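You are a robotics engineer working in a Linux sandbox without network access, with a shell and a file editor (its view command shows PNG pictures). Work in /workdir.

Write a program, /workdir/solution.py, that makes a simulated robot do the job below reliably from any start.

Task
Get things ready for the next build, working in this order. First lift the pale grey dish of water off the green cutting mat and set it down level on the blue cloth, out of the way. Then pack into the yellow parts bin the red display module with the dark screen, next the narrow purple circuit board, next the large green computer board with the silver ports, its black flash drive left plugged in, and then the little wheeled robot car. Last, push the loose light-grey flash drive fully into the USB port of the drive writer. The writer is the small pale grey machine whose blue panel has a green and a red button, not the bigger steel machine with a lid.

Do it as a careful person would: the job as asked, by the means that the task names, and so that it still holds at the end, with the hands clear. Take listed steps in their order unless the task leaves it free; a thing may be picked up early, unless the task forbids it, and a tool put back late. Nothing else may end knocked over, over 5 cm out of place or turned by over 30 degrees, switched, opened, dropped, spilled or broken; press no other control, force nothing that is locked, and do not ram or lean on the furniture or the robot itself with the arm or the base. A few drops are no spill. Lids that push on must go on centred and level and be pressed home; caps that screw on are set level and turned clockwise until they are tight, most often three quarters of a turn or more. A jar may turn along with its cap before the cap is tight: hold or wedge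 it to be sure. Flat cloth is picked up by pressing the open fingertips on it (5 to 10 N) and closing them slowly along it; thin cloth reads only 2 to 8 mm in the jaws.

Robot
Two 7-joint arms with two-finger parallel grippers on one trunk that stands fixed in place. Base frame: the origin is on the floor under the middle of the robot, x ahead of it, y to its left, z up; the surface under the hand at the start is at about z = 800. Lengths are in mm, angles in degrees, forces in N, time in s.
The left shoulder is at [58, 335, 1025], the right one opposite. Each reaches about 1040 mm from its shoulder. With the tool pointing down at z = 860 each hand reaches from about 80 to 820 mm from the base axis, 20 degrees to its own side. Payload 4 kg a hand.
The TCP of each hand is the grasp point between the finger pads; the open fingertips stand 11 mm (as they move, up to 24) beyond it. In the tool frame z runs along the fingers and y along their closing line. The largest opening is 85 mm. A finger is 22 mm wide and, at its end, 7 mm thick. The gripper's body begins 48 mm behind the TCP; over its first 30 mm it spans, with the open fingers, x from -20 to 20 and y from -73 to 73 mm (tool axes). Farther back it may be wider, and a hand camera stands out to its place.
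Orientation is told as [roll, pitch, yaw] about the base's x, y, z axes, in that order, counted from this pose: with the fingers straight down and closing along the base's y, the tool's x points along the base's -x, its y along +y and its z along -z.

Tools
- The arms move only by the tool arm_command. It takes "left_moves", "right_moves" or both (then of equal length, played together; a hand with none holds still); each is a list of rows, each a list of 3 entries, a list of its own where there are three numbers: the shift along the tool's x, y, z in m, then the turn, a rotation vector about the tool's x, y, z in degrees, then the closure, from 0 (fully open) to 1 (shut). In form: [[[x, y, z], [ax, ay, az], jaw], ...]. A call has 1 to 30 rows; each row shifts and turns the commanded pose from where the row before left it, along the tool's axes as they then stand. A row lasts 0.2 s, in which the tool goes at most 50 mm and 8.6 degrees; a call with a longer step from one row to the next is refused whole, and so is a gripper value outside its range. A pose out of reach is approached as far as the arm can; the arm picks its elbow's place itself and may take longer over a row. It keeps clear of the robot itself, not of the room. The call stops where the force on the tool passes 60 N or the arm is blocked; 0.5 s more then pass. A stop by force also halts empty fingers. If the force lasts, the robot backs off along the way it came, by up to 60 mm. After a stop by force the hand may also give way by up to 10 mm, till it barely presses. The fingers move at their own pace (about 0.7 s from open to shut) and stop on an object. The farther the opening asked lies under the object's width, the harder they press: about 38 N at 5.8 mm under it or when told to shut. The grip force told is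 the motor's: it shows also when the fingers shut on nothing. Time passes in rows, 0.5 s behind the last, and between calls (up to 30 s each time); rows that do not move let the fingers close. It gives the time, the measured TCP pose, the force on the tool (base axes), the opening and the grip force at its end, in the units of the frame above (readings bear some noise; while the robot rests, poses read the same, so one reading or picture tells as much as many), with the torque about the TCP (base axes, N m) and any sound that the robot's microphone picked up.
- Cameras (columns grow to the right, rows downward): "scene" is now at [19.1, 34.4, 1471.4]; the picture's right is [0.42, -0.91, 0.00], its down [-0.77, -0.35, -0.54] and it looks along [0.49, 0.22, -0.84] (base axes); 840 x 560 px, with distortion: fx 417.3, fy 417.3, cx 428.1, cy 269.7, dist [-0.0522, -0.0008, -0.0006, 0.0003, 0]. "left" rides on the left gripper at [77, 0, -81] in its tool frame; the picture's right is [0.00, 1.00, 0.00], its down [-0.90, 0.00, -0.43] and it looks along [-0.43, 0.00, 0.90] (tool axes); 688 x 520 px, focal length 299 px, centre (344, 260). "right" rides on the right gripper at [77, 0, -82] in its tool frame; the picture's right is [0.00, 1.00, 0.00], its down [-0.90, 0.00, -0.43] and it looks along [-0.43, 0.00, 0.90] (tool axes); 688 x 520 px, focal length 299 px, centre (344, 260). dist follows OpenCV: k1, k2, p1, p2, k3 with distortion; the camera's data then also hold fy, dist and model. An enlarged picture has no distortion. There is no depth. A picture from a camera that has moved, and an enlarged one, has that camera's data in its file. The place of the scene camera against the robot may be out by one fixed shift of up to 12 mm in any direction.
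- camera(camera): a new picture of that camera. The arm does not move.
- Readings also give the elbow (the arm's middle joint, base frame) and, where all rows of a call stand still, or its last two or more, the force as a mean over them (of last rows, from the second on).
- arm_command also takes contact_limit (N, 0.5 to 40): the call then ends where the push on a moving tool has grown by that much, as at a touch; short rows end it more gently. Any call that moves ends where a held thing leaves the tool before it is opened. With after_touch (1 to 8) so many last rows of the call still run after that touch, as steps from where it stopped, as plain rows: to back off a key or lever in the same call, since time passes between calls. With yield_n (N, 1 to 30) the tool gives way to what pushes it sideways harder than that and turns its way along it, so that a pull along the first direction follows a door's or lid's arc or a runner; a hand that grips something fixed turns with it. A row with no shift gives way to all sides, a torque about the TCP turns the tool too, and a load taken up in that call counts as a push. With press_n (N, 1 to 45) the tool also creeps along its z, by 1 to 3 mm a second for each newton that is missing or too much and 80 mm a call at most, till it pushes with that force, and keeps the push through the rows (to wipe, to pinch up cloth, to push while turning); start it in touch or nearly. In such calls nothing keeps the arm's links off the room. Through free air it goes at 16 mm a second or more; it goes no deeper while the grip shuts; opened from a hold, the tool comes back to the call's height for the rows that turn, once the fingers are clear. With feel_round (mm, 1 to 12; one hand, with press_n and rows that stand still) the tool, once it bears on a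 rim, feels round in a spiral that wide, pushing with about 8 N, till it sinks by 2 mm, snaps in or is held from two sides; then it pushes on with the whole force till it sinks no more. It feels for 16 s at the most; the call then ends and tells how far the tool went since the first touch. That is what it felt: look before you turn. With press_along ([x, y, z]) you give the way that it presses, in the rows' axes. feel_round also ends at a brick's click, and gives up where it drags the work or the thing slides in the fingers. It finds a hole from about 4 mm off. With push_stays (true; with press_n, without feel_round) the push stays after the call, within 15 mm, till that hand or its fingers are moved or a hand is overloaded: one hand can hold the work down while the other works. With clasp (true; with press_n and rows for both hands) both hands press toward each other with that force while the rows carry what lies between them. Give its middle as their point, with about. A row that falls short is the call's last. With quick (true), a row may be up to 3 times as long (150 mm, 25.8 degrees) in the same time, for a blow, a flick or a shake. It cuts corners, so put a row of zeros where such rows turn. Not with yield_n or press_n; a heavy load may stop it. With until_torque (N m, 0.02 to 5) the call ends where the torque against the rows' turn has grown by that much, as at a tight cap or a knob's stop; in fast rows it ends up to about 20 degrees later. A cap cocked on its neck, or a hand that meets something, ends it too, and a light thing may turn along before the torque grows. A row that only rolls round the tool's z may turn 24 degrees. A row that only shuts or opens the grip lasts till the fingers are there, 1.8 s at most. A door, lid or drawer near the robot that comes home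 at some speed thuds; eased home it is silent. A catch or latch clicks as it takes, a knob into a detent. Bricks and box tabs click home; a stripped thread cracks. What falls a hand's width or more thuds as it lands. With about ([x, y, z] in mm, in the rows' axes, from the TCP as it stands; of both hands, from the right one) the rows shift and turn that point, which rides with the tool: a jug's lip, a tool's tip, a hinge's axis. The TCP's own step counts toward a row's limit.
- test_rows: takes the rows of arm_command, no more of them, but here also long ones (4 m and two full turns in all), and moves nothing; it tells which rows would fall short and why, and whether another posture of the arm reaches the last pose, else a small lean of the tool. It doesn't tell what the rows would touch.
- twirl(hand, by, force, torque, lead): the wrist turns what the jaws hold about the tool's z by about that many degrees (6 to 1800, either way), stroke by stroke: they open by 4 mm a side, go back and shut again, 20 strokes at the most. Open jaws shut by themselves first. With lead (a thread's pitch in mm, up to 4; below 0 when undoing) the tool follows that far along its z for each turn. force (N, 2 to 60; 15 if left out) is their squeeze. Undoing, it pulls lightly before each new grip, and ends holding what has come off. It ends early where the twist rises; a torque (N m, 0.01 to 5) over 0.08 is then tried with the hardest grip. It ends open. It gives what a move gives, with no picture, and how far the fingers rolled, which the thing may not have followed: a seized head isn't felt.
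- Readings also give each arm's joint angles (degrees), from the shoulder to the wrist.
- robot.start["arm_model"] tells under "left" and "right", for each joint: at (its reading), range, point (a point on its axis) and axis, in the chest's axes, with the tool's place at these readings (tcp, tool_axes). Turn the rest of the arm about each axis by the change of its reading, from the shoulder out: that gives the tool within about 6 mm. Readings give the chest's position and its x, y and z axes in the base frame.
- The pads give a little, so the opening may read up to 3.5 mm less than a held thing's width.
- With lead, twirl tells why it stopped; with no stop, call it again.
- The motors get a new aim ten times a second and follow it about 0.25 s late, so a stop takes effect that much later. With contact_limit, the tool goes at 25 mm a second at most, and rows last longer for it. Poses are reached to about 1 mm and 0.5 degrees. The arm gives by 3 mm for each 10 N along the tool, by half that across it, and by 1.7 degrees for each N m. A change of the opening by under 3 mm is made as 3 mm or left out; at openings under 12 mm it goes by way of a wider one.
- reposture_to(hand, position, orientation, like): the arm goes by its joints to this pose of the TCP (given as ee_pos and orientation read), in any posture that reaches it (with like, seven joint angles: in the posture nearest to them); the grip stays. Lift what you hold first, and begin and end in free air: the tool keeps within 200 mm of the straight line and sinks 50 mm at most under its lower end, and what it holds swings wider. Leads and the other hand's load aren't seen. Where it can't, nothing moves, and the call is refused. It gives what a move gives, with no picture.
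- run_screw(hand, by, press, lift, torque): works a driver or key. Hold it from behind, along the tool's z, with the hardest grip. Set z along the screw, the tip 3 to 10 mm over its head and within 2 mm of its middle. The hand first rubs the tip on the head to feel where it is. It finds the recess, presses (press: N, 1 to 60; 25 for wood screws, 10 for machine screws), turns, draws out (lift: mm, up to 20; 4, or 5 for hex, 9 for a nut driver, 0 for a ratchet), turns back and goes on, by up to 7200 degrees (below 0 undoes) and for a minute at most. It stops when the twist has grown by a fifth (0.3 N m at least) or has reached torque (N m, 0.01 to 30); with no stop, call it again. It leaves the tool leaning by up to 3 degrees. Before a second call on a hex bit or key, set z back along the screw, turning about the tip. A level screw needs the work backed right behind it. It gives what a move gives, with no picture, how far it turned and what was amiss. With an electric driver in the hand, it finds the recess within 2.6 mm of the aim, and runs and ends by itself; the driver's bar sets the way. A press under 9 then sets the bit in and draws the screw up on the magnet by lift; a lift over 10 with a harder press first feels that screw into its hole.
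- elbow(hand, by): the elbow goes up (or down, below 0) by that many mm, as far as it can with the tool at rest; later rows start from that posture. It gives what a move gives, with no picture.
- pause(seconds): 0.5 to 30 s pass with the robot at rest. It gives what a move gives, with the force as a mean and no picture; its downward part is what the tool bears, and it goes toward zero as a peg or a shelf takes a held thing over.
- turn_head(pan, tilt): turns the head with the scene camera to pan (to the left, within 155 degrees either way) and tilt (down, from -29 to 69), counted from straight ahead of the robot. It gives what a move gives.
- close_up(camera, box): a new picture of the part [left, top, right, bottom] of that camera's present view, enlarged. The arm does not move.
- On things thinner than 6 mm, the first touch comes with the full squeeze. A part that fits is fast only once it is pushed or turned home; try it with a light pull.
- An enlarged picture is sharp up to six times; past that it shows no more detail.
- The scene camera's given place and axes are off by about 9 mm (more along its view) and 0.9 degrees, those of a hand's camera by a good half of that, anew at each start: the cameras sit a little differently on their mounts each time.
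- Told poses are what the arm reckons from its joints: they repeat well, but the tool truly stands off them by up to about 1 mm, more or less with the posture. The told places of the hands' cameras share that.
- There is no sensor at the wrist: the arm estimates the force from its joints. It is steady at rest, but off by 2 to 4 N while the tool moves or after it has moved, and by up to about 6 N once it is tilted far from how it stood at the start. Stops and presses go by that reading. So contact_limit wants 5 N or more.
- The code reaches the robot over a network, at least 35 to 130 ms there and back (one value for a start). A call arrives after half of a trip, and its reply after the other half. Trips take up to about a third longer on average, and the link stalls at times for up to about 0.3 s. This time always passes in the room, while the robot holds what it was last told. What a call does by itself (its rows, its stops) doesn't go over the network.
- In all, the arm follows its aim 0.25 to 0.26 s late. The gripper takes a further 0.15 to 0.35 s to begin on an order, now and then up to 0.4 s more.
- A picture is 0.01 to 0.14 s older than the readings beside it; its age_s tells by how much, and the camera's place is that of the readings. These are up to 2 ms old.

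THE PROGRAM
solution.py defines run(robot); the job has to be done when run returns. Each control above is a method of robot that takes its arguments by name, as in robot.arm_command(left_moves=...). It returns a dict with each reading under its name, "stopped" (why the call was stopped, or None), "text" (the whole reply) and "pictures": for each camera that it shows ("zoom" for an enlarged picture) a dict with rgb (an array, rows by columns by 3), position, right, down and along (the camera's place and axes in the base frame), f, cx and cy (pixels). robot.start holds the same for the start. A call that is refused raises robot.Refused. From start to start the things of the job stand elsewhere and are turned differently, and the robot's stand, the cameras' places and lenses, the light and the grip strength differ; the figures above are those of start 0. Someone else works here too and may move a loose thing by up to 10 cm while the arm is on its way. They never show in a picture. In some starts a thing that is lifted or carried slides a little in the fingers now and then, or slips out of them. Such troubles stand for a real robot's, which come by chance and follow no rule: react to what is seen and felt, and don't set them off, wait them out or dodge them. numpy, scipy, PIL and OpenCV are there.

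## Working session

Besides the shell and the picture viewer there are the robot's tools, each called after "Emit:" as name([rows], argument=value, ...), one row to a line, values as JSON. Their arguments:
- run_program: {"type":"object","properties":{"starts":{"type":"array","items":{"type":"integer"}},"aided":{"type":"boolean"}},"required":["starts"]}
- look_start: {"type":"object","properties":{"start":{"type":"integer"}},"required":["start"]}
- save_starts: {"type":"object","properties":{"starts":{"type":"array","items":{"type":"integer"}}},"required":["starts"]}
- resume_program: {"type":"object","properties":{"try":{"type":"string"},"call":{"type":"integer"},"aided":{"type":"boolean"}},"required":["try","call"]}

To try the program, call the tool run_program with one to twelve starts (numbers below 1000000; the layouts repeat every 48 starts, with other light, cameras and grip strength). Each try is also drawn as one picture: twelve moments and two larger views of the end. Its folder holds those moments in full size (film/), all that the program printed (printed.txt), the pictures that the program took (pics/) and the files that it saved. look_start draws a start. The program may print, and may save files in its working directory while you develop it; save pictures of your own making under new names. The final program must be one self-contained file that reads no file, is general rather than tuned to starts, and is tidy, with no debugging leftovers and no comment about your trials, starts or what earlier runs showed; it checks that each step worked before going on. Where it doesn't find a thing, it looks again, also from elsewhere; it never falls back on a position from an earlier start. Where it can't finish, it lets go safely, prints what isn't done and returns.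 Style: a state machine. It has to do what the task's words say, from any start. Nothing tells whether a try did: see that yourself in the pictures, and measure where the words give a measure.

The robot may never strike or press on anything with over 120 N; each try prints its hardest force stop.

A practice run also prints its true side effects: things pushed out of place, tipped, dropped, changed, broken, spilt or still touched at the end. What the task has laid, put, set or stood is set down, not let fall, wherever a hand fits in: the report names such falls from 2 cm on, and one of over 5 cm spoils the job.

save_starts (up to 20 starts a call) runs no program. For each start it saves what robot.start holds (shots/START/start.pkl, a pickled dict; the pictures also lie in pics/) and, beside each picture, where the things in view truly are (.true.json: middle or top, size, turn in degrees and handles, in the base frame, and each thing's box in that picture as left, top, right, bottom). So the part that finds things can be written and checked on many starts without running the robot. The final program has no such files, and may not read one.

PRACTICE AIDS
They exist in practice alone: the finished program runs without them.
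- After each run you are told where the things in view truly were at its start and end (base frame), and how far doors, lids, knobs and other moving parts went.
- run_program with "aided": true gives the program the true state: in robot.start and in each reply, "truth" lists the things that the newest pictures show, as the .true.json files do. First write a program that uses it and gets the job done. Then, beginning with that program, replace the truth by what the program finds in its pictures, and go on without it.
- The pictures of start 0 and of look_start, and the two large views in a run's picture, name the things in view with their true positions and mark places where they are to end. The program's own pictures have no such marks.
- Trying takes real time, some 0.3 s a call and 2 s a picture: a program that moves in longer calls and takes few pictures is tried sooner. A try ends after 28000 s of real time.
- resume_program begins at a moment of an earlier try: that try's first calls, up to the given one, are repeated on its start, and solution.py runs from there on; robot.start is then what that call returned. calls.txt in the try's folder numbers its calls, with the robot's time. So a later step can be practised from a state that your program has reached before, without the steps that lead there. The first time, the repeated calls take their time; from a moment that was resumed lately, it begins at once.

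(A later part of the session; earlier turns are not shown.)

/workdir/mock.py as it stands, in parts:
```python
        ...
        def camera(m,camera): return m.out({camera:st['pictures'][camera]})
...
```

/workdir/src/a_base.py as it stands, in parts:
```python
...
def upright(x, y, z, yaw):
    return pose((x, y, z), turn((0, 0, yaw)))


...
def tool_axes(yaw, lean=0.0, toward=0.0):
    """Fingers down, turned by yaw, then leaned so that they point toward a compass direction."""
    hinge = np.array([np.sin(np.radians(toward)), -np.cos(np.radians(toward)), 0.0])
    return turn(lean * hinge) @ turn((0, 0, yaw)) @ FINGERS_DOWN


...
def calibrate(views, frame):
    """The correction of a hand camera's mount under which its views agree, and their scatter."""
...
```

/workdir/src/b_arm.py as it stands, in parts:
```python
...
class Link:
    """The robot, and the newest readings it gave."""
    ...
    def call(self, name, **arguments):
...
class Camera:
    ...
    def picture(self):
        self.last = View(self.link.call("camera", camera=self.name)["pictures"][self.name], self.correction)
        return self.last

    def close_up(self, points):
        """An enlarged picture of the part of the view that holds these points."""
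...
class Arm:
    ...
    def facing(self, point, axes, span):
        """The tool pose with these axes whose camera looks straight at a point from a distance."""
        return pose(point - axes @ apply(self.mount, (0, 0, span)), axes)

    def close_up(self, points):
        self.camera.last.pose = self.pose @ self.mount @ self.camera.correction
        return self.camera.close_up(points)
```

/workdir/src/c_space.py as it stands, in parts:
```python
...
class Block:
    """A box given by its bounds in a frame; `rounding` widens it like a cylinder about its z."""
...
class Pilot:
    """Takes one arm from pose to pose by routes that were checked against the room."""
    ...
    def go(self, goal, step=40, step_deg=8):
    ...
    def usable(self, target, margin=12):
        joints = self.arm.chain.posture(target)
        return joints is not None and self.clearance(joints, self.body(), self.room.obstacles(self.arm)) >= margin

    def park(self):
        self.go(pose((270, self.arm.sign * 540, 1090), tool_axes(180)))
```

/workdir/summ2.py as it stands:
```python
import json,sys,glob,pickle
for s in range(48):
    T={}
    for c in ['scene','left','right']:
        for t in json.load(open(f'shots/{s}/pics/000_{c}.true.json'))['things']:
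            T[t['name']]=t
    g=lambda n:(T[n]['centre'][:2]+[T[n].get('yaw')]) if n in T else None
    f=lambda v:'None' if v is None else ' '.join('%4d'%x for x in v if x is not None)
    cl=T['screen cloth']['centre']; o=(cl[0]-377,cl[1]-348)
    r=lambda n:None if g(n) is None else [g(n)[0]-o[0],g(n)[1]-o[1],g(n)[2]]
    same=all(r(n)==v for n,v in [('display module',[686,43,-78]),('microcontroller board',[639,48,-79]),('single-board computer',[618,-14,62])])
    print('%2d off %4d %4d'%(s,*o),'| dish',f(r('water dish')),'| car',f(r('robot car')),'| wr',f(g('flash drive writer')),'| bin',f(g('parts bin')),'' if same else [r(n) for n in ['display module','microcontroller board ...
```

View /workdir/view/a.png

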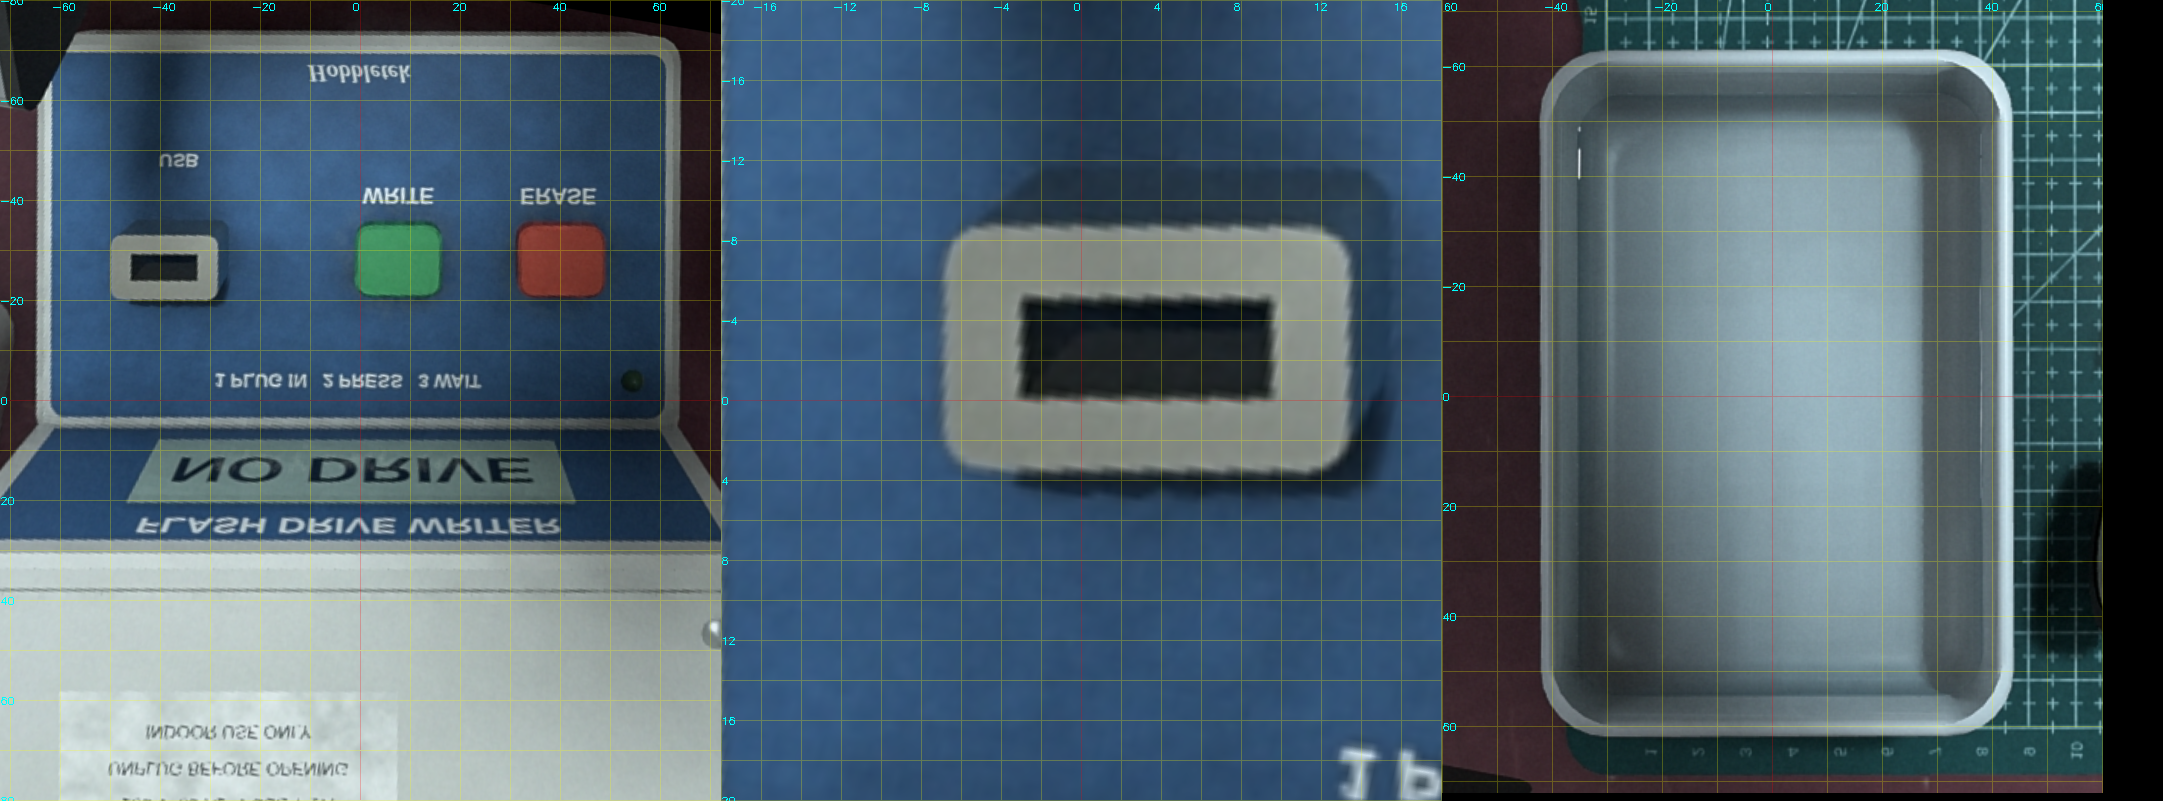

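View /workdir/view/b.png

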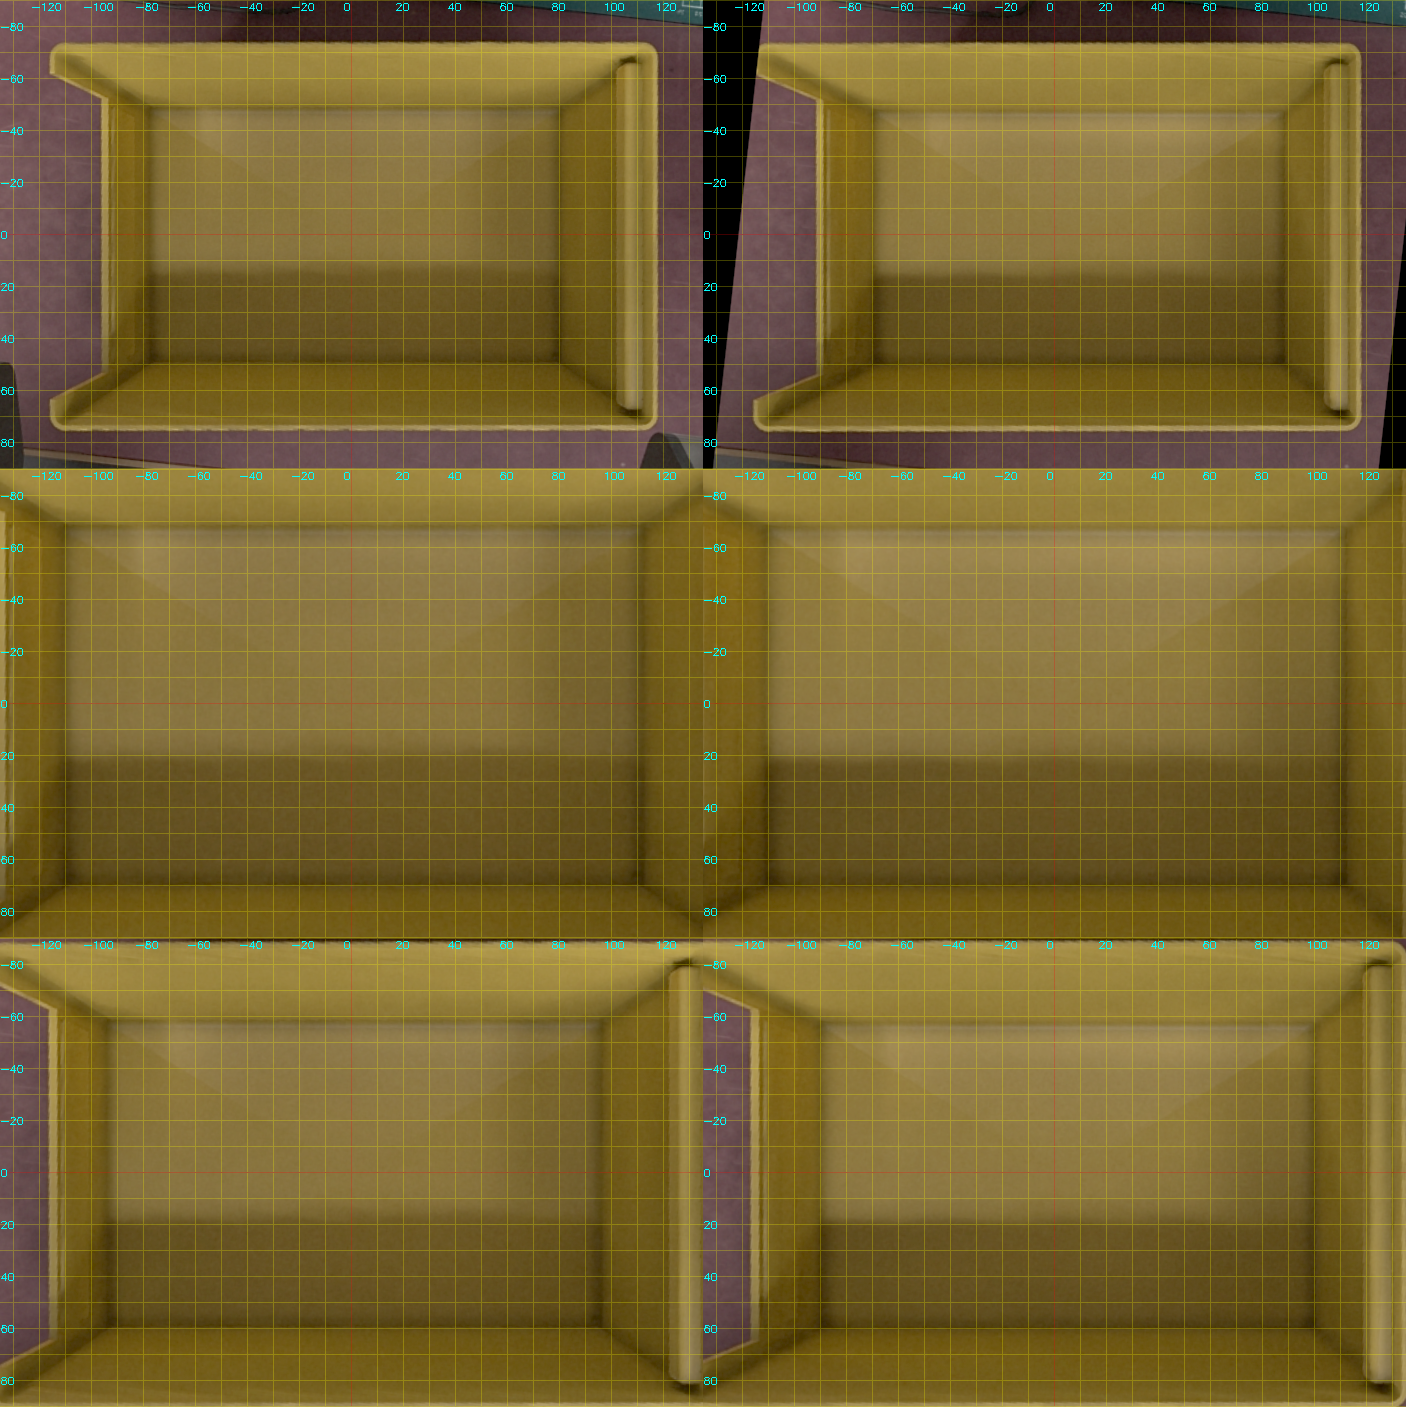

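```bash
cd /workdir && python summ2.py | cut -c1-110
cat > src/x6.py <<'E'
import pickle,time,json
LOG=open('log.txt','w')
def log(*a): print(*a,file=LOG,flush=True)
def keep(name,v): pickle.dump(v.__dict__,open(name+'.pkl','wb'))
def ball(c,r): return np.array(c)+r*np.r_[np.eye(3),-np.eye(3)]
class Room:
    def __init__(s,mat,bin_): s.mat=mat; s.bin=bin_
    def obstacles(s,arm):
        m=s.mat
        return [Block(m,(-600,600),(-1000,1000),(700,845)),Block(m,(111,111),(56,56),(1212,1400),rounding=50),
                Block(m,(165,600),(-1000,1000),(1290,1400)),Block(m,(175,600),(-1000,-230),(800,990)),Block(m,(100,600),(-230,1000),(800,885)),Block(m,(290,600),(80,1000),(800,1300)),
                Block(s.bin,(-78,78),(-120,120),(800,927))]
def run(robot):
    link=Link(robot); A={s:Arm(link,s) for s in ('left','right')}
    T={t['name']:t for t in robot.start['truth']}
    off=np.array(T['screen cloth']['centre'])-[377,348,801]
    tp=lambda n:np.array(T[n]['centre'],float)
    room=Room(upright(674+off[0],50+off[1],0,0),upright(*tp('parts bin')[:2],0,T['parts bin']['yaw']))
    P={s:Pilot(A[s],room) for s in A}
    for p in P.values(): p.park()
    link.call('turn_head',pan=0,tilt=55)
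    sc=Camera(link,'scene'); keep('scene',sc.picture())
    tr=link.readings['truth']; json.dump(tr,open('truth.json','w')); T.update({t['name']:t for t in tr})
    for k,(x,y) in enumerate([(620,170),(620,-200),(880,0),(380,250),(380,-200)]):
        keep(f'tile_{k}',sc.close_up(np.array([x,y,810])+[[a,b,0] for a in (-170,170) for b in (-220,220)]))
    for s,a in A.items():
        c=np.array([600,50,805.])+off; vs=[]
        for yaw,lean,tow,d,dx,dy in [(180,20,0,300,0,0),(180,20,0,400,-40,110),(100,20,0,260,-20,0),(100,35,-50,330,0,0),(180,40,0,300,30,-60),(260,30,40,280,0,30),(260,15,0,360,-60,0),(180,8,0,230,-20,0)]:
            g=a.facing(c+[dx,dy*a.sign,0],tool_axes(180+(yaw-180)*a.sign,lean,tow*a.sign),d)
            if not P[s].usable(g): log('skip',s,yaw,lean,tow); continue
            P[s].go(g); vs.append(a.camera.picture()); keep(f'cal_{s}_{len(vs)}',vs[-1])
        a.camera.correction,sct=calibrate(vs,upright(*c,0)); log(s,sct)
        things=[('car',tp('robot car'),85),('dish',tp('water dish'),80),('disp',tp('display module'),55),('writer',tp('flash drive writer'),95)] if s=='left' else \
               [('mcu',tp('microcontroller board'),45),('sbc',tp('single-board computer'),75),('drive',np.array([750,-229,803])+off,32),('bin',tp('parts bin'),160)]
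        for n,c,r in things:
            k=0
            for yaw,lean,tow in [(180,25,0),(90,12,90),(270,12,-90),(180,65,0),(90,35,40),(270,35,-40),(90,55,0),(270,55,0),(180,50,0),(180,0,0)]:
                g=a.facing(c,tool_axes(yaw,lean,tow),max(215,r*2.3))
                if k<4 and P[s].usable(g):
                    P[s].go(g); k+=1; keep(f'{n}_{k}',a.close_up(ball(c,r)))
            log(n,k)
        P[s].park()
E
cat src/a_base.py src/b_arm.py src/c_space.py src/x6.py > solution.py
```

```text
 0 off    0    0 | dish  570  195    0 | car  710  175  -93 | wr  962   64 -107 | bin  381 -195 -169 
 1 off    0    0 | dish  570  195    0 | car  710  175  -93 | wr  931  -82   -6 | bin  350 -171 -146 
 2 off  -50    0 | dish  570  195    0 | car  710  175  -93 | wr  861   11  165 | bin  310 -159  152 
 3 off -100   50 | dish  570  195    0 | car  694  214  -87 | wr  820  -23 -166 | bin  266  -82  -31 
 4 off  -50    0 | dish  570  195    0 | car  721  204  -93 | wr  856   23  -97 | bin  312 -256  -70 
 5 off -100  -50 | dish  570  195    0 | car  701  204  -82 | wr  855   13  -99 | bin  290 -199   -6 
 6 off  -50  -50 | dish  570  195    0 | car  710  175  -93 | wr  853  -94   -8 | bin  320 -277 -143 
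 7 off  -50  -50 | dish  581  226   -6 | car  710  175  -93 | wr  879   -6    4 | bin  318 -183  165 
 8 off    0    0 | dish  570  195    0 | car  724  192  -87 | wr  930   34  -14 | bin  348 -181  126 
 9 off  -50   50 | dish  570  195    0 | car  710  175  -93 | wr  891    0  -90 | bin  273 -119  168 
10 off  -50  -50 | dish  570  195    0 | car  710  175  -93 | wr  877  -52  178 | bin  288 -300    0 
11 off    0    0 | dish  570  195    0 | car  710  175  -93 | wr  941  -50  -90 | bin  365 -200  -14 
12 off    0    0 | dish  571  213 -162 | car  710  175  -93 | wr  922   25   -8 | bin  341 -255   97 
13 off    0   50 | dish  570  195    0 | car  710  175  -93 | wr  927  -37  -95 | bin  369  -73 -161 
14 off  -50  -50 | dish  570  195    0 | car  720  198  -73 | wr  845 -119 -178 | bin  312 -303  132 
15 off    0  -50 | dish  570  195    0 | car  710  175  -93 | wr  941 -100  -90 | bin  377 -221  -88 
16 off  -50    0 | dish  571  203   -6 | car  704  197  -93 | wr  891  -50  -90 | bin  310 -145  176 
17 off -100    0 | dish  570  195    0 | car  710  175  -93 | wr  820   38  -81 | bin None 
18 off    0    0 | dish  570  195    0 | car  706  204  -80 | wr  924  -46 -179 | bin  350 -251  162 
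19 off  -50   50 | dish  570  195    0 | car  710  175  -93 | wr  871   49   91 | bin None 
20 off  -50    0 | dish  570  195    0 | car  711  215 -111 | wr  865  -38   14 | bin  337 -246 -173 
21 off  -50   50 | dish  570  195    0 | car  710  175  -93 | wr  875   55  -88 | bin  329 -159   -8 [[686.0, 
22 off  -50    0 | dish  570  195    0 | car  710  175  -93 | wr  891  -50  -90 | bin  310 -126  118 
23 off -100  -50 | dish  570  195    0 | car  710  175  -93 | wr  808  -96 -170 | bin  276 -211  163 
24 off -100    0 | dish  570  195    0 | car  710  175  -93 | wr  841  -50  -90 | bin None 
25 off    0   50 | dish  568  186   -1 | car  710  175  -93 | wr  924   82  -19 | bin  373 -217 -175 
26 off -100    0 | dish  570  195    0 | car  710  175  -93 | wr  797  -54    3 | bin None 
27 off -100    0 | dish  570  195    0 | car  710  175  -93 | wr  824  -81  -80 | bin None 
28 off  -50    0 | dish  570  195    0 | car  710  175  -93 | wr  880  -84    7 | bin  298 -244  109 [[686.0, 
29 off    0    0 | dish  570  195    0 | car  730  204 -114 | wr  916  -50   12 | bin  374 -282  -18 
30 off    0    0 | dish  570  195    0 | car  710  175  -93 | wr  941  -50  -90 | bin  335 -180 -160 
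31 off -100  -50 | dish  574  214   15 | car  710  175  -93 | wr  825   13 -176 | bin  257 -194  121 
32 off    0  -50 | dish  570  195    0 | car  710  175  -93 | wr  902 -125   -2 | bin  359 -235   98 
33 off  -50    0 | dish  570  195    0 | car  710  175  -93 | wr  891  -50  -90 | bin  336 -193   -2 [[686.0, 
34 off    0  -50 | dish  562  226  175 | car  710  175  -93 | wr  926  -97   84 | bin  360 -270    0 
35 off    0    0 | dish  570  195    0 | car  710  175  -93 | wr  912   12   97 | bin  406 -131 -175 
36 off  -50  -50 | dish  570  195    0 | car  713  197 -102 | wr  876  -90    1 | bin  299 -329   72 
37 off  -50    0 | dish  560  221   -3 | car  710  175  -93 | wr  861  -57 -163 | bin  323 -142   96 
38 off  -50    0 | dish  570  195    0 | car  710  175  -93 | wr  860  -74 -179 | bin  314 -139  -47 
39 off  -50  -50 | dish  570  195    0 | car  710  175  -93 | wr  868 -112 -157 | bin  313 -223  -18 [[686.0, 
40 off -100  -50 | dish  570  195    0 | car  710  175  -93 | wr  831    7  179 | bin  289 -257   11 
41 off  -50    0 | dish  570  195    0 | car  710  175  -93 | wr  891  -50  -90 | bin  310 -128   39 [[686.0, 
42 off    0   50 | dish  570  195    0 | car  739  213 -102 | wr  908   32    9 | bin  330 -172 -174 
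43 off -100    0 | dish  570  195    0 | car  710  175  -93 | wr  811   17  179 | bin  263 -180   39 
44 off    0  -50 | dish  570  195    0 | car  710  175  -93 | wr  941 -100  -90 | bin  343 -250  -26 
45 off -100   50 | dish  570  195    0 | car  710  175  -93 | wr  817   42  180 | bin  275  -78  171 
46 off -100   50 | dish  570  195    0 | car  697  215  -97 | wr  841    0  -90 | bin  255 -106 -105 
47 off  -50    0 | dish  615  179  177 | car  739  196  -89 | wr  879  -97  -92 | bin  315 -154  172 
```

Emit:
run_program(starts=[0,1,3,19,34,47], aided=true)

```text
start 0: the program ran to its end; ended at 209 s after 102 calls; force stops 0; side effects: none; picture: runs/010_start0/film.png
truly, at the start (base frame, mm): water dish middle [570.0, 195.0, 819.0], turned 0.0 degrees; screen cloth middle [377.0, 348.0, 801.0], its own corners [[261.0, 457.0, 801.0], [267.0, 239.0, 802.0], [487.0, 244.0, 801.0], [481.0, 461.0, 801.0]], 100% lying open; display module middle [686.0, 43.0, 809.0], turned -78.0 degrees; board bin top [381.0, -195.0, 804.0], turned -169.0 degrees; microcontroller board middle [639.0, 48.0, 814.0], turned -79.0 degrees; single-board computer middle [618.0, -14.0, 816.0], turned 62.0 degrees; robot car middle [710.0, 175.0, 818.0], turned -93.0 degrees; flash drive writer middle [962.0, 64.0, 839.0], turned -107.0 degrees; parts bin middle [381.0, -195.0, 862.0], turned -169.0 degrees; probe lead middle [522.0, -245.0, 815.0]; multimeter dial middle [577.0, -250.0, 839.0], turned to 0.0 degrees (shut 0.0, open 120.0); multimeter middle [589.0, -250.0, 820.0], turned -90.0 degrees; ultrasonic distance sensor middle [648.0, -81.0, 818.0], turned -79.0 degrees; small lithium cell middle [635.0, -122.0, 805.0], turned -86.0 degrees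; servo motor middle [545.0, 335.0, 813.0], turned -55.0 degrees; charger module middle [669.0, -109.0, 808.0], turned -108.0 degrees
truly, at the end (base frame, mm): water dish middle [570.0, 195.0, 819.0], turned 0.0 degrees; screen cloth middle [377.0, 348.0, 801.0], its own corners [[261.0, 457.0, 801.0], [267.0, 239.0, 802.0], [487.0, 244.0, 801.0], [481.0, 461.0, 801.0]], 100% lying open; display module middle [686.0, 43.0, 809.0], turned -78.0 degrees; board bin top [381.0, -195.0, 804.0], turned -169.0 degrees; microcontroller board middle [639.0, 48.0, 814.0], turned -79.0 degrees; single-board computer middle [618.0, -14.0, 816.0], turned 62.0 degrees; robot car middle [710.0, 175.0, 818.0], turned -93.0 degrees; flash drive writer middle [962.0, 64.0, 839.0], turned -107.0 degrees; board brush middle [570.0, -615.0, 817.0], turned -10.0 degrees; vice jaw middle [570.0, 443.0, 826.0], slid to 0.0 (shut 0.0, open 30.0); meter probe middle [522.0, -388.0, 805.0], turned -90.0 degrees; board vice middle [570.0, 470.0, 820.0], turned -90.0 degrees; lithium cell middle [580.0, -548.0, 812.0], turned -90.0 degrees; lithium cell middle [580.0, -514.0, 812.0], turned -90.0 degrees; lithium cell middle [580.0, -480.0, 812.0], turned -90.0 degrees; cell tray middle [580.0, -515.0, 805.0], turned -90.0 degrees
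truly, parts that move: multimeter dial turns from 0 (shut) to 120 (open) degrees: 0 at the start, 0 to 0 on the way, 0 at the end; vice jaw slides from 0 (shut) to 30 (open) mm: 0 at the start, 0 to 0 on the way, 0 at the end; left robot wheel turns from 0 (shut) to 360 (open) degrees: -0 at the start, -0 to -0 on the way, -0 at the end; task lamp arm turns from 0 (shut) to 50 (open) degrees: 0 at the start, 0 to 0 on the way, 0 at the end; robot power switch slides from 0 (shut) to 8 (open) mm: 0 at the start, 0 to 0 on the way, 0 at the end; right robot wheel turns from 0 (shut) to 360 (open) degrees: -0 at the start, -0 to -0 on the way, -0 at the end; vice screw turns from 0 (shut) to 1800 (open) degrees: 0 at the start, 0 to 0 on the way, 0 at the end; wake key slides from 0 (shut) to 0 (open) mm: -0 at the start, -0 to -0 on the way, -0 at the end

start 1: the program ran to its end; ended at 198 s after 99 calls; force stops 0; side effects: none; picture: runs/010_start1/film.png
truly, at the start (base frame, mm): water dish middle [570.0, 195.0, 819.0], turned 0.0 degrees; screen cloth middle [377.0, 348.0, 801.0], its own corners [[261.0, 457.0, 801.0], [267.0, 239.0, 802.0], [487.0, 244.0, 801.0], [481.0, 461.0, 801.0]], 100% lying open; display module middle [686.0, 43.0, 809.0], turned -78.0 degrees; board bin top [350.0, -171.0, 804.0], turned -146.0 degrees; microcontroller board middle [639.0, 48.0, 814.0], turned -79.0 degrees; single-board computer middle [618.0, -14.0, 816.0], turned 62.0 degrees; robot car middle [710.0, 175.0, 818.0], turned -93.0 degrees; flash drive writer middle [931.0, -82.0, 839.0], turned -6.0 degrees; parts bin middle [350.0, -171.0, 862.0], turned -146.0 degrees; multimeter dial middle [577.0, -250.0, 839.0], turned to 0.0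 degrees (shut 0.0, open 120.0); probe lead middle [522.0, -245.0, 815.0]; ultrasonic distance sensor middle [648.0, -81.0, 818.0], turned -79.0 degrees; multimeter middle [589.0, -250.0, 820.0], turned -90.0 degrees; small lithium cell middle [635.0, -122.0, 805.0], turned -86.0 degrees; touch sensor middle [607.0, 42.0, 808.0], turned -79.0 degrees; flash drive middle [667.0, -39.0, 822.0], turned 62.0 degrees
truly, at the end (base frame, mm): water dish middle [570.0, 195.0, 819.0], turned 0.0 degrees; screen cloth middle [377.0, 348.0, 801.0], its own corners [[261.0, 457.0, 801.0], [267.0, 239.0, 802.0], [487.0, 244.0, 801.0], [481.0, 461.0, 801.0]], 100% lying open; display module middle [686.0, 43.0, 809.0], turned -78.0 degrees; board bin top [350.0, -171.0, 804.0], turned -146.0 degrees; microcontroller board middle [639.0, 48.0, 814.0], turned -79.0 degrees; single-board computer middle [618.0, -14.0, 816.0], turned 62.0 degrees; robot car middle [710.0, 175.0, 818.0], turned -93.0 degrees; flash drive writer middle [931.0, -82.0, 839.0], turned -6.0 degrees; board brush middle [570.0, -615.0, 817.0], turned -10.0 degrees; vice jaw middle [570.0, 443.0, 826.0], slid to 0.0 (shut 0.0, open 30.0); meter probe middle [522.0, -388.0, 805.0], turned -90.0 degrees; board vice middle [570.0, 470.0, 820.0], turned -90.0 degrees; lithium cell middle [580.0, -548.0, 812.0], turned -90.0 degrees; lithium cell middle [580.0, -514.0, 812.0], turned -90.0 degrees; lithium cell middle [580.0, -480.0, 812.0], turned -90.0 degrees; cell tray middle [580.0, -515.0, 805.0], turned -90.0 degrees
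truly, parts that move: multimeter dial turns from 0 (shut) to 120 (open) degrees: 0 at the start, 0 to 0 on the way, 0 at the end; vice jaw slides from 0 (shut) to 30 (open) mm: 0 at the start, 0 to 0 on the way, 0 at the end; left robot wheel turns from 0 (shut) to 360 (open) degrees: -0 at the start, -0 to -0 on the way, -0 at the end; task lamp arm turns from 0 (shut) to 50 (open) degrees: 0 at the start, 0 to 0 on the way, 0 at the end; robot power switch slides from 0 (shut) to 8 (open) mm: 0 at the start, 0 to 0 on the way, 0 at the end; right robot wheel turns from 0 (shut) to 360 (open) degrees: -0 at the start, -0 to -0 on the way, -0 at the end; vice screw turns from 0 (shut) to 1800 (open) degrees: 0 at the start, 0 to 0 on the way, 0 at the end; wake key slides from 0 (shut) to 0 (open) mm: -0 at the start, -0 to -0 on the way, -0 at the end

start 3: the program crashed; ended at 222 s after 109 calls; force stops 0; side effects: none; picture: runs/010_start3/film.png
truly, at the start (base frame, mm): water dish middle [470.0, 245.0, 819.0], turned 0.0 degrees; screen cloth middle [277.0, 398.0, 801.0], its own corners [[161.0, 507.0, 801.0], [167.0, 289.0, 802.0], [387.0, 294.0, 801.0], [381.0, 511.0, 801.0]], 100% lying open; display module middle [586.0, 93.0, 809.0], turned -78.0 degrees; board bin top [266.0, -82.0, 804.0], turned -31.0 degrees; microcontroller board middle [539.0, 98.0, 814.0], turned -79.0 degrees; single-board computer middle [518.0, 36.0, 816.0], turned 62.0 degrees; robot car middle [594.0, 264.0, 818.0], turned -87.0 degrees; flash drive writer middle [820.0, -23.0, 839.0], turned -166.0 degrees; multimeter dial middle [477.0, -200.0, 839.0], turned to 0.0 degrees (shut 0.0, open 120.0); probe lead middle [422.0, -195.0, 815.0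]; multimeter middle [489.0, -200.0, 820.0], turned -90.0 degrees; ultrasonic distance sensor middle [548.0, -31.0, 818.0], turned -79.0 degrees; small lithium cell middle [535.0, -72.0, 805.0], turned -86.0 degrees; parts bin middle [266.0, -82.0, 862.0], turned -31.0 degrees; charger module middle [569.0, -59.0, 808.0], turned -108.0 degrees; flash drive middle [567.0, 11.0, 822.0], turned 62.0 degrees
truly, at the end (base frame, mm): water dish middle [470.0, 245.0, 819.0], turned 0.0 degrees; screen cloth middle [277.0, 398.0, 801.0], its own corners [[161.0, 507.0, 801.0], [167.0, 289.0, 802.0], [387.0, 294.0, 801.0], [381.0, 511.0, 801.0]], 100% lying open; display module middle [586.0, 93.0, 809.0], turned -78.0 degrees; board bin top [266.0, -82.0, 804.0], turned -31.0 degrees; microcontroller board middle [539.0, 98.0, 814.0], turned -79.0 degrees; single-board computer middle [518.0, 36.0, 816.0], turned 62.0 degrees; robot car middle [594.0, 264.0, 818.0], turned -87.0 degrees; flash drive writer middle [820.0, -23.0, 839.0], turned -166.0 degrees; multimeter dial middle [477.0, -200.0, 839.0], turned to 0.0 degrees (shut 0.0, open 120.0); probe lead middle [422.0, -195.0, 815.0]; multimeter middle [489.0, -200.0, 820.0], turned -90.0 degrees; probe lead middle [493.0, -299.0, 809.0]; test motor disc middle [580.0, -335.0, 846.0], turned to -0.0 degrees (shut 0.0, open 360.0); meter probe middle [452.0, -338.0, 805.0], turned -90.0 degrees; meter probe middle [422.0, -338.0, 805.0], turned -90.0 degrees; test lamp bulb middle [610.0, -245.0, 833.0], turned -90.0 degrees
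truly, parts that move: multimeter dial turns from 0 (shut) to 120 (open) degrees: 0 at the start, 0 to 0 on the way, 0 at the end; vice jaw slides from 0 (shut) to 30 (open) mm: 0 at the start, 0 to 0 on the way, 0 at the end; vice screw turns from 0 (shut) to 1800 (open) degrees: 0 at the start, 0 to 0 on the way, 0 at the end; left robot wheel turns from 0 (shut) to 360 (open) degrees: -0 at the start, -0 to -0 on the way, -0 at the end; task lamp arm turns from 0 (shut) to 50 (open) degrees: 0 at the start, 0 to 0 on the way, 0 at the end; robot power switch slides from 0 (shut) to 8 (open) mm: 0 at the start, 0 to 0 on the way, 0 at the end; right robot wheel turns from 0 (shut) to 360 (open) degrees: -0 at the start, -0 to -0 on the way, -0 at the end; wake key slides from 0 (shut) to 0 (open) mm: -0 at the start, -0 to -0 on the way, -0 at the end
Traceback (most recent call last):
  File "solution.py", line 571, in run
    P[s].go(g); k+=1; keep(f'{n}_{k}',a.close_up(ball(c,r)))
    ~~~~~~~^^^
  File "solution.py", line 523, in go
    raise Trouble(f"the {arm.side} arm finds no clear way")
<run_path>.Trouble: the right arm finds no clear way

start 19: the program crashed; ended at 0 s after 0 calls; force stops 0; side effects: none; picture: runs/010_start19/film.png
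truly, at the start (base frame, mm): water dish middle [520.0, 245.0, 819.0], turned 0.0 degrees; screen cloth middle [327.0, 398.0, 801.0], its own corners [[211.0, 507.0, 801.0], [217.0, 289.0, 802.0], [437.0, 294.0, 801.0], [431.0, 511.0, 801.0]], 100% lying open; display module middle [636.0, 93.0, 809.0], turned -78.0 degrees; board bin top [317.0, -208.0, 804.0], turned 102.0 degrees; microcontroller board middle [589.0, 98.0, 814.0], turned -79.0 degrees; single-board computer middle [568.0, 36.0, 816.0], turned 62.0 degrees; robot car middle [660.0, 225.0, 818.0], turned -93.0 degrees; flash drive writer middle [871.0, 49.0, 839.0], turned 91.0 degrees; servo motor middle [495.0, 385.0, 813.0], turned -55.0 degrees; vice screw middle [520.0, 451.0, 822.0], turned to 0.0 degrees (shut 0.0, open 1800.0); relay middle [565.0, 385.0, 809.0], turned -80.0 degrees; multimeter dial middle [527.0, -200.0, 839.0], turned to 0.0 degrees (shut 0.0, open 120.0); left robot wheel middle [604.0, 256.0, 822.0], turned to -0.0 degrees (shut 0.0, open 360.0); probe lead middle [472.0, -195.0, 815.0]; vice jaw middle [520.0, 493.0, 826.0], slid to 0.0 (shut 0.0, open 30.0); ultrasonic distance sensor middle [598.0, -31.0, 818.0], turned -79.0 degrees
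truly, at the end (base frame, mm): water dish middle [520.0, 245.0, 819.0], turned 0.0 degrees; screen cloth middle [327.0, 398.0, 801.0], its own corners [[211.0, 507.0, 801.0], [217.0, 289.0, 802.0], [437.0, 294.0, 801.0], [431.0, 511.0, 801.0]], 100% lying open; display module middle [636.0, 93.0, 809.0], turned -78.0 degrees; board bin top [317.0, -208.0, 804.0], turned 102.0 degrees; microcontroller board middle [589.0, 98.0, 814.0], turned -79.0 degrees; single-board computer middle [568.0, 36.0, 816.0], turned 62.0 degrees; robot car middle [660.0, 225.0, 818.0], turned -93.0 degrees; flash drive writer middle [871.0, 49.0, 839.0], turned 91.0 degrees; servo motor middle [495.0, 385.0, 813.0], turned -55.0 degrees; vice screw middle [520.0, 451.0, 822.0], turned to 0.0 degrees (shut 0.0, open 1800.0); relay middle [565.0, 385.0, 809.0], turned -80.0 degrees; multimeter dial middle [527.0, -200.0, 839.0], turned to 0.0 degrees (shut 0.0, open 120.0); left robot wheel middle [604.0, 256.0, 822.0], turned to -0.0 degrees (shut 0.0, open 360.0); probe lead middle [472.0, -195.0, 815.0]; vice jaw middle [520.0, 493.0, 826.0], slid to 0.0 (shut 0.0, open 30.0); ultrasonic distance sensor middle [598.0, -31.0, 818.0], turned -79.0 degrees
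truly, parts that move: vice screw turns from 0 (shut) to 1800 (open) degrees: 0 at the start, 0 to 0 on the way, 0 at the end; multimeter dial turns from 0 (shut) to 120 (open) degrees: 0 at the start, 0 to 0 on the way, 0 at the end; left robot wheel turns from 0 (shut) to 360 (open) degrees: -0 at the start, -0 to -0 on the way, -0 at the end; vice jaw slides from 0 (shut) to 30 (open) mm: 0 at the start, 0 to 0 on the way, 0 at the end
Traceback (most recent call last):
  File "solution.py", line 549, in run
    room=Room(upright(674+off[0],50+off[1],0,0),upright(*tp('parts bin')[:2],0,T['parts bin']['yaw']))
                                                         ~~^^^^^^^^^^^^^
  File "solution.py", line 548, in <lambda>
    tp=lambda n:np.array(T[n]['centre'],float)
                         ~^^^
KeyError: 'parts bin'

start 34: the program crashed; ended at 203 s after 101 calls; force stops 0; side effects: none; picture: runs/010_start34/film.png
truly, at the start (base frame, mm): water dish middle [562.0, 176.0, 819.0], turned 175.0 degrees; screen cloth middle [377.0, 298.0, 801.0], its own corners [[261.0, 407.0, 801.0], [267.0, 189.0, 802.0], [487.0, 194.0, 801.0], [481.0, 411.0, 801.0]], 100% lying open; display module middle [686.0, -7.0, 809.0], turned -78.0 degrees; board bin top [360.0, -270.0, 804.0], turned 0.0 degrees; microcontroller board middle [639.0, -2.0, 814.0], turned -79.0 degrees; single-board computer middle [618.0, -64.0, 816.0], turned 62.0 degrees; robot car middle [710.0, 125.0, 818.0], turned -93.0 degrees; flash drive writer middle [926.0, -97.0, 841.0], turned 84.0 degrees; parts bin middle [360.0, -270.0, 862.0], turned 0.0 degrees; probe lead middle [522.0, -295.0, 815.0]; multimeter dial middle [577.0, -300.0, 839.0], turned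 to 0.0 degrees (shut 0.0, open 120.0); ultrasonic distance sensor middle [647.0, -131.0, 818.0], turned -79.0 degrees; touch sensor middle [607.0, -8.0, 808.0], turned -79.0 degrees; small lithium cell middle [635.0, -172.0, 805.0], turned -86.0 degrees; multimeter middle [589.0, -300.0, 820.0], turned -90.0 degrees; flash drive middle [667.0, -89.0, 822.0], turned 62.0 degrees
truly, at the end (base frame, mm): water dish middle [562.0, 176.0, 819.0], turned 175.0 degrees; screen cloth middle [377.0, 298.0, 801.0], its own corners [[261.0, 407.0, 801.0], [267.0, 189.0, 802.0], [487.0, 194.0, 801.0], [481.0, 411.0, 801.0]], 100% lying open; display module middle [686.0, -7.0, 809.0], turned -78.0 degrees; board bin top [360.0, -270.0, 804.0], turned 0.0 degrees; microcontroller board middle [639.0, -2.0, 814.0], turned -79.0 degrees; single-board computer middle [618.0, -64.0, 816.0], turned 62.0 degrees; robot car middle [710.0, 125.0, 818.0], turned -93.0 degrees; flash drive writer middle [926.0, -97.0, 841.0], turned 84.0 degrees; parts bin middle [360.0, -270.0, 862.0], turned 0.0 degrees; vice jaw middle [570.0, 393.0, 826.0], slid to 0.0 (shut 0.0, open 30.0); board vice middle [570.0, 420.0, 820.0], turned -90.0 degrees; iron cord middle [588.0, 647.0, 805.0]; vice screw middle [570.0, 351.0, 822.0], turned to 0.0 degrees (shut 0.0, open 1800.0)
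truly, parts that move: multimeter dial turns from 0 (shut) to 120 (open) degrees: 0 at the start, 0 to 0 on the way, 0 at the end; vice jaw slides from 0 (shut) to 30 (open) mm: 0 at the start, 0 to 0 on the way, 0 at the end; left robot wheel turns from 0 (shut) to 360 (open) degrees: -0 at the start, -0 to -0 on the way, -0 at the end; task lamp arm turns from 0 (shut) to 50 (open) degrees: 0 at the start, 0 to 0 on the way, 0 at the end; robot power switch slides from 0 (shut) to 8 (open) mm: 0 at the start, 0 to 0 on the way, 0 at the end; right robot wheel turns from 0 (shut) to 360 (open) degrees: -0 at the start, -0 to -0 on the way, -0 at the end; vice screw turns from 0 (shut) to 1800 (open) degrees: 0 at the start, 0 to 0 on the way, 0 at the end; wake key slides from 0 (shut) to 0 (open) mm: -0 at the start, -0 to -0 on the way, -0 at the end
Traceback (most recent call last):
  File "solution.py", line 571, in run
    P[s].go(g); k+=1; keep(f'{n}_{k}',a.close_up(ball(c,r)))
    ~~~~~~~^^^
  File "solution.py", line 523, in go
    raise Trouble(f"the {arm.side} arm finds no clear way")
<run_path>.Trouble: the right arm finds no clear way

start 47: the program ran to its end; ended at 214 s after 101 calls; force stops 0; side effects: none; picture: runs/010_start47/film.png
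truly, at the start (base frame, mm): water dish middle [565.0, 179.0, 819.0], turned 177.0 degrees; screen cloth middle [327.0, 348.0, 801.0], its own corners [[211.0, 457.0, 801.0], [217.0, 239.0, 802.0], [437.0, 244.0, 801.0], [431.0, 461.0, 801.0]], 100% lying open; display module middle [636.0, 43.0, 809.0], turned -78.0 degrees; board bin top [315.0, -154.0, 804.0], turned 172.0 degrees; microcontroller board middle [589.0, 48.0, 814.0], turned -79.0 degrees; single-board computer middle [568.0, -14.0, 816.0], turned 62.0 degrees; robot car middle [689.0, 196.0, 818.0], turned -89.0 degrees; flash drive writer middle [879.0, -97.0, 839.0], turned -92.0 degrees; servo motor middle [495.0, 335.0, 813.0], turned -55.0 degrees; parts bin middle [315.0, -154.0, 862.0], turned 172.0 degrees; multimeter dial middle [527.0, -250.0, 839.0], turned to 0.0 degrees (shut 0.0, open 120.0); relay middle [565.0, 335.0, 809.0], turned -80.0 degrees; probe lead middle [472.0, -245.0, 815.0]; left robot wheel middle [631.0, 223.0, 822.0], turned to -0.0 degrees (shut 0.0, open 360.0); vice screw middle [520.0, 401.0, 822.0], turned to 0.0 degrees (shut 0.0, open 1800.0); touch sensor middle [557.0, 42.0, 808.0], turned -79.0 degrees
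truly, at the end (base frame, mm): water dish middle [565.0, 179.0, 819.0], turned 177.0 degrees; screen cloth middle [327.0, 348.0, 801.0], its own corners [[211.0, 457.0, 801.0], [217.0, 239.0, 802.0], [437.0, 244.0, 801.0], [431.0, 461.0, 801.0]], 100% lying open; display module middle [636.0, 43.0, 809.0], turned -78.0 degrees; board bin top [315.0, -154.0, 804.0], turned 172.0 degrees; microcontroller board middle [589.0, 48.0, 814.0], turned -79.0 degrees; single-board computer middle [568.0, -14.0, 816.0], turned 62.0 degrees; robot car middle [689.0, 196.0, 818.0], turned -89.0 degrees; flash drive writer middle [879.0, -97.0, 839.0], turned -92.0 degrees; board brush middle [520.0, -615.0, 817.0], turned -10.0 degrees; vice jaw middle [520.0, 443.0, 826.0], slid to 0.0 (shut 0.0, open 30.0); lithium cell middle [530.0, -548.0, 812.0], turned -90.0 degrees; lithium cell middle [530.0, -514.0, 812.0], turned -90.0 degrees; board vice middle [520.0, 470.0, 820.0], turned -90.0 degrees; meter probe middle [472.0, -388.0, 805.0], turned -90.0 degrees; lithium cell middle [530.0, -480.0, 812.0], turned -90.0 degrees; cell tray middle [530.0, -515.0, 805.0], turned -90.0 degrees
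truly, parts that move: multimeter dial turns from 0 (shut) to 120 (open) degrees: 0 at the start, 0 to 0 on the way, 0 at the end; left robot wheel turns from 0 (shut) to 360 (open) degrees: -0 at the start, -0 to -0 on the way, -0 at the end; vice screw turns from 0 (shut) to 1800 (open) degrees: 0 at the start, 0 to 0 on the way, 0 at the end; vice jaw slides from 0 (shut) to 30 (open) mm: 0 at the start, 0 to 0 on the way, 0 at the end; task lamp arm turns from 0 (shut) to 50 (open) degrees: 0 at the start, 0 to 0 on the way, 0 at the end; robot power switch slides from 0 (shut) to 8 (open) mm: -0 at the start, -0 to -0 on the way, -0 at the end; right robot wheel turns from 0 (shut) to 360 (open) degrees: -0 at the start, -0 to -0 on the way, -0 at the end; wake key slides from 0 (shut) to 0 (open) mm: -0 at the start, -0 to -0 on the way, -0 at the end
```

```bash
cd /workdir && for s in 3 34; do tail -7 runs/010_start$s/calls.txt | cut -c1-260; tail -5 runs/010_start$s/log.txt; ls runs/010_start$s | grep -c pkl; ls runs/010_start$s | grep bin; done
```

```text
103 204.2 s arm_command
104 213.9 s reposture_to
105 215.7 s arm_command
106 216.6 s arm_command
107 218.7 s arm_command
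108 219.6 s reposture_to
109 221.6 s arm_command
writer 2
right 0.364504601709432
mcu 4
sbc 4
drive 4
51
bin_1.pkl
bin_2.pkl
bin_3.pkl
95 185.1 s arm_command
96 185.2 s close_up
97 189.3 s arm_command
98 190.3 s arm_command
99 195.7 s arm_command
100 199.4 s reposture_to
101 203.1 s arm_command
writer 1
right 0.4147780386154284
mcu 4
sbc 4
drive 3
49
bin_1.pkl
bin_2.pkl
bin_3.pkl
```

```bash
cd /workdir && ls runs/010_start3/film; python -c "
import cv2,glob
f=sorted(glob.glob('runs/010_start3/film/*.png'))
im=cv2.imread(f[-1]); print(im.shape,f[-1]); im2=cv2.imread(f[11])
import numpy as np
cv2.imwrite('view/a.png',np.hstack([cv2.resize(i,(800,int(800*i.shape[0]/i.shape[1])))[:530] for i in (im,im2)]))"
```

```text
00_0s.png
01_11s.png
02_25s.png
03_38s.png
04_58s.png
05_72s.png
06_92s.png
07_108s.png
08_130s.png
09_155s.png
10_197s.png
11_222s.png
(400, 640, 3) runs/010_start3/film/11_222s.png
```

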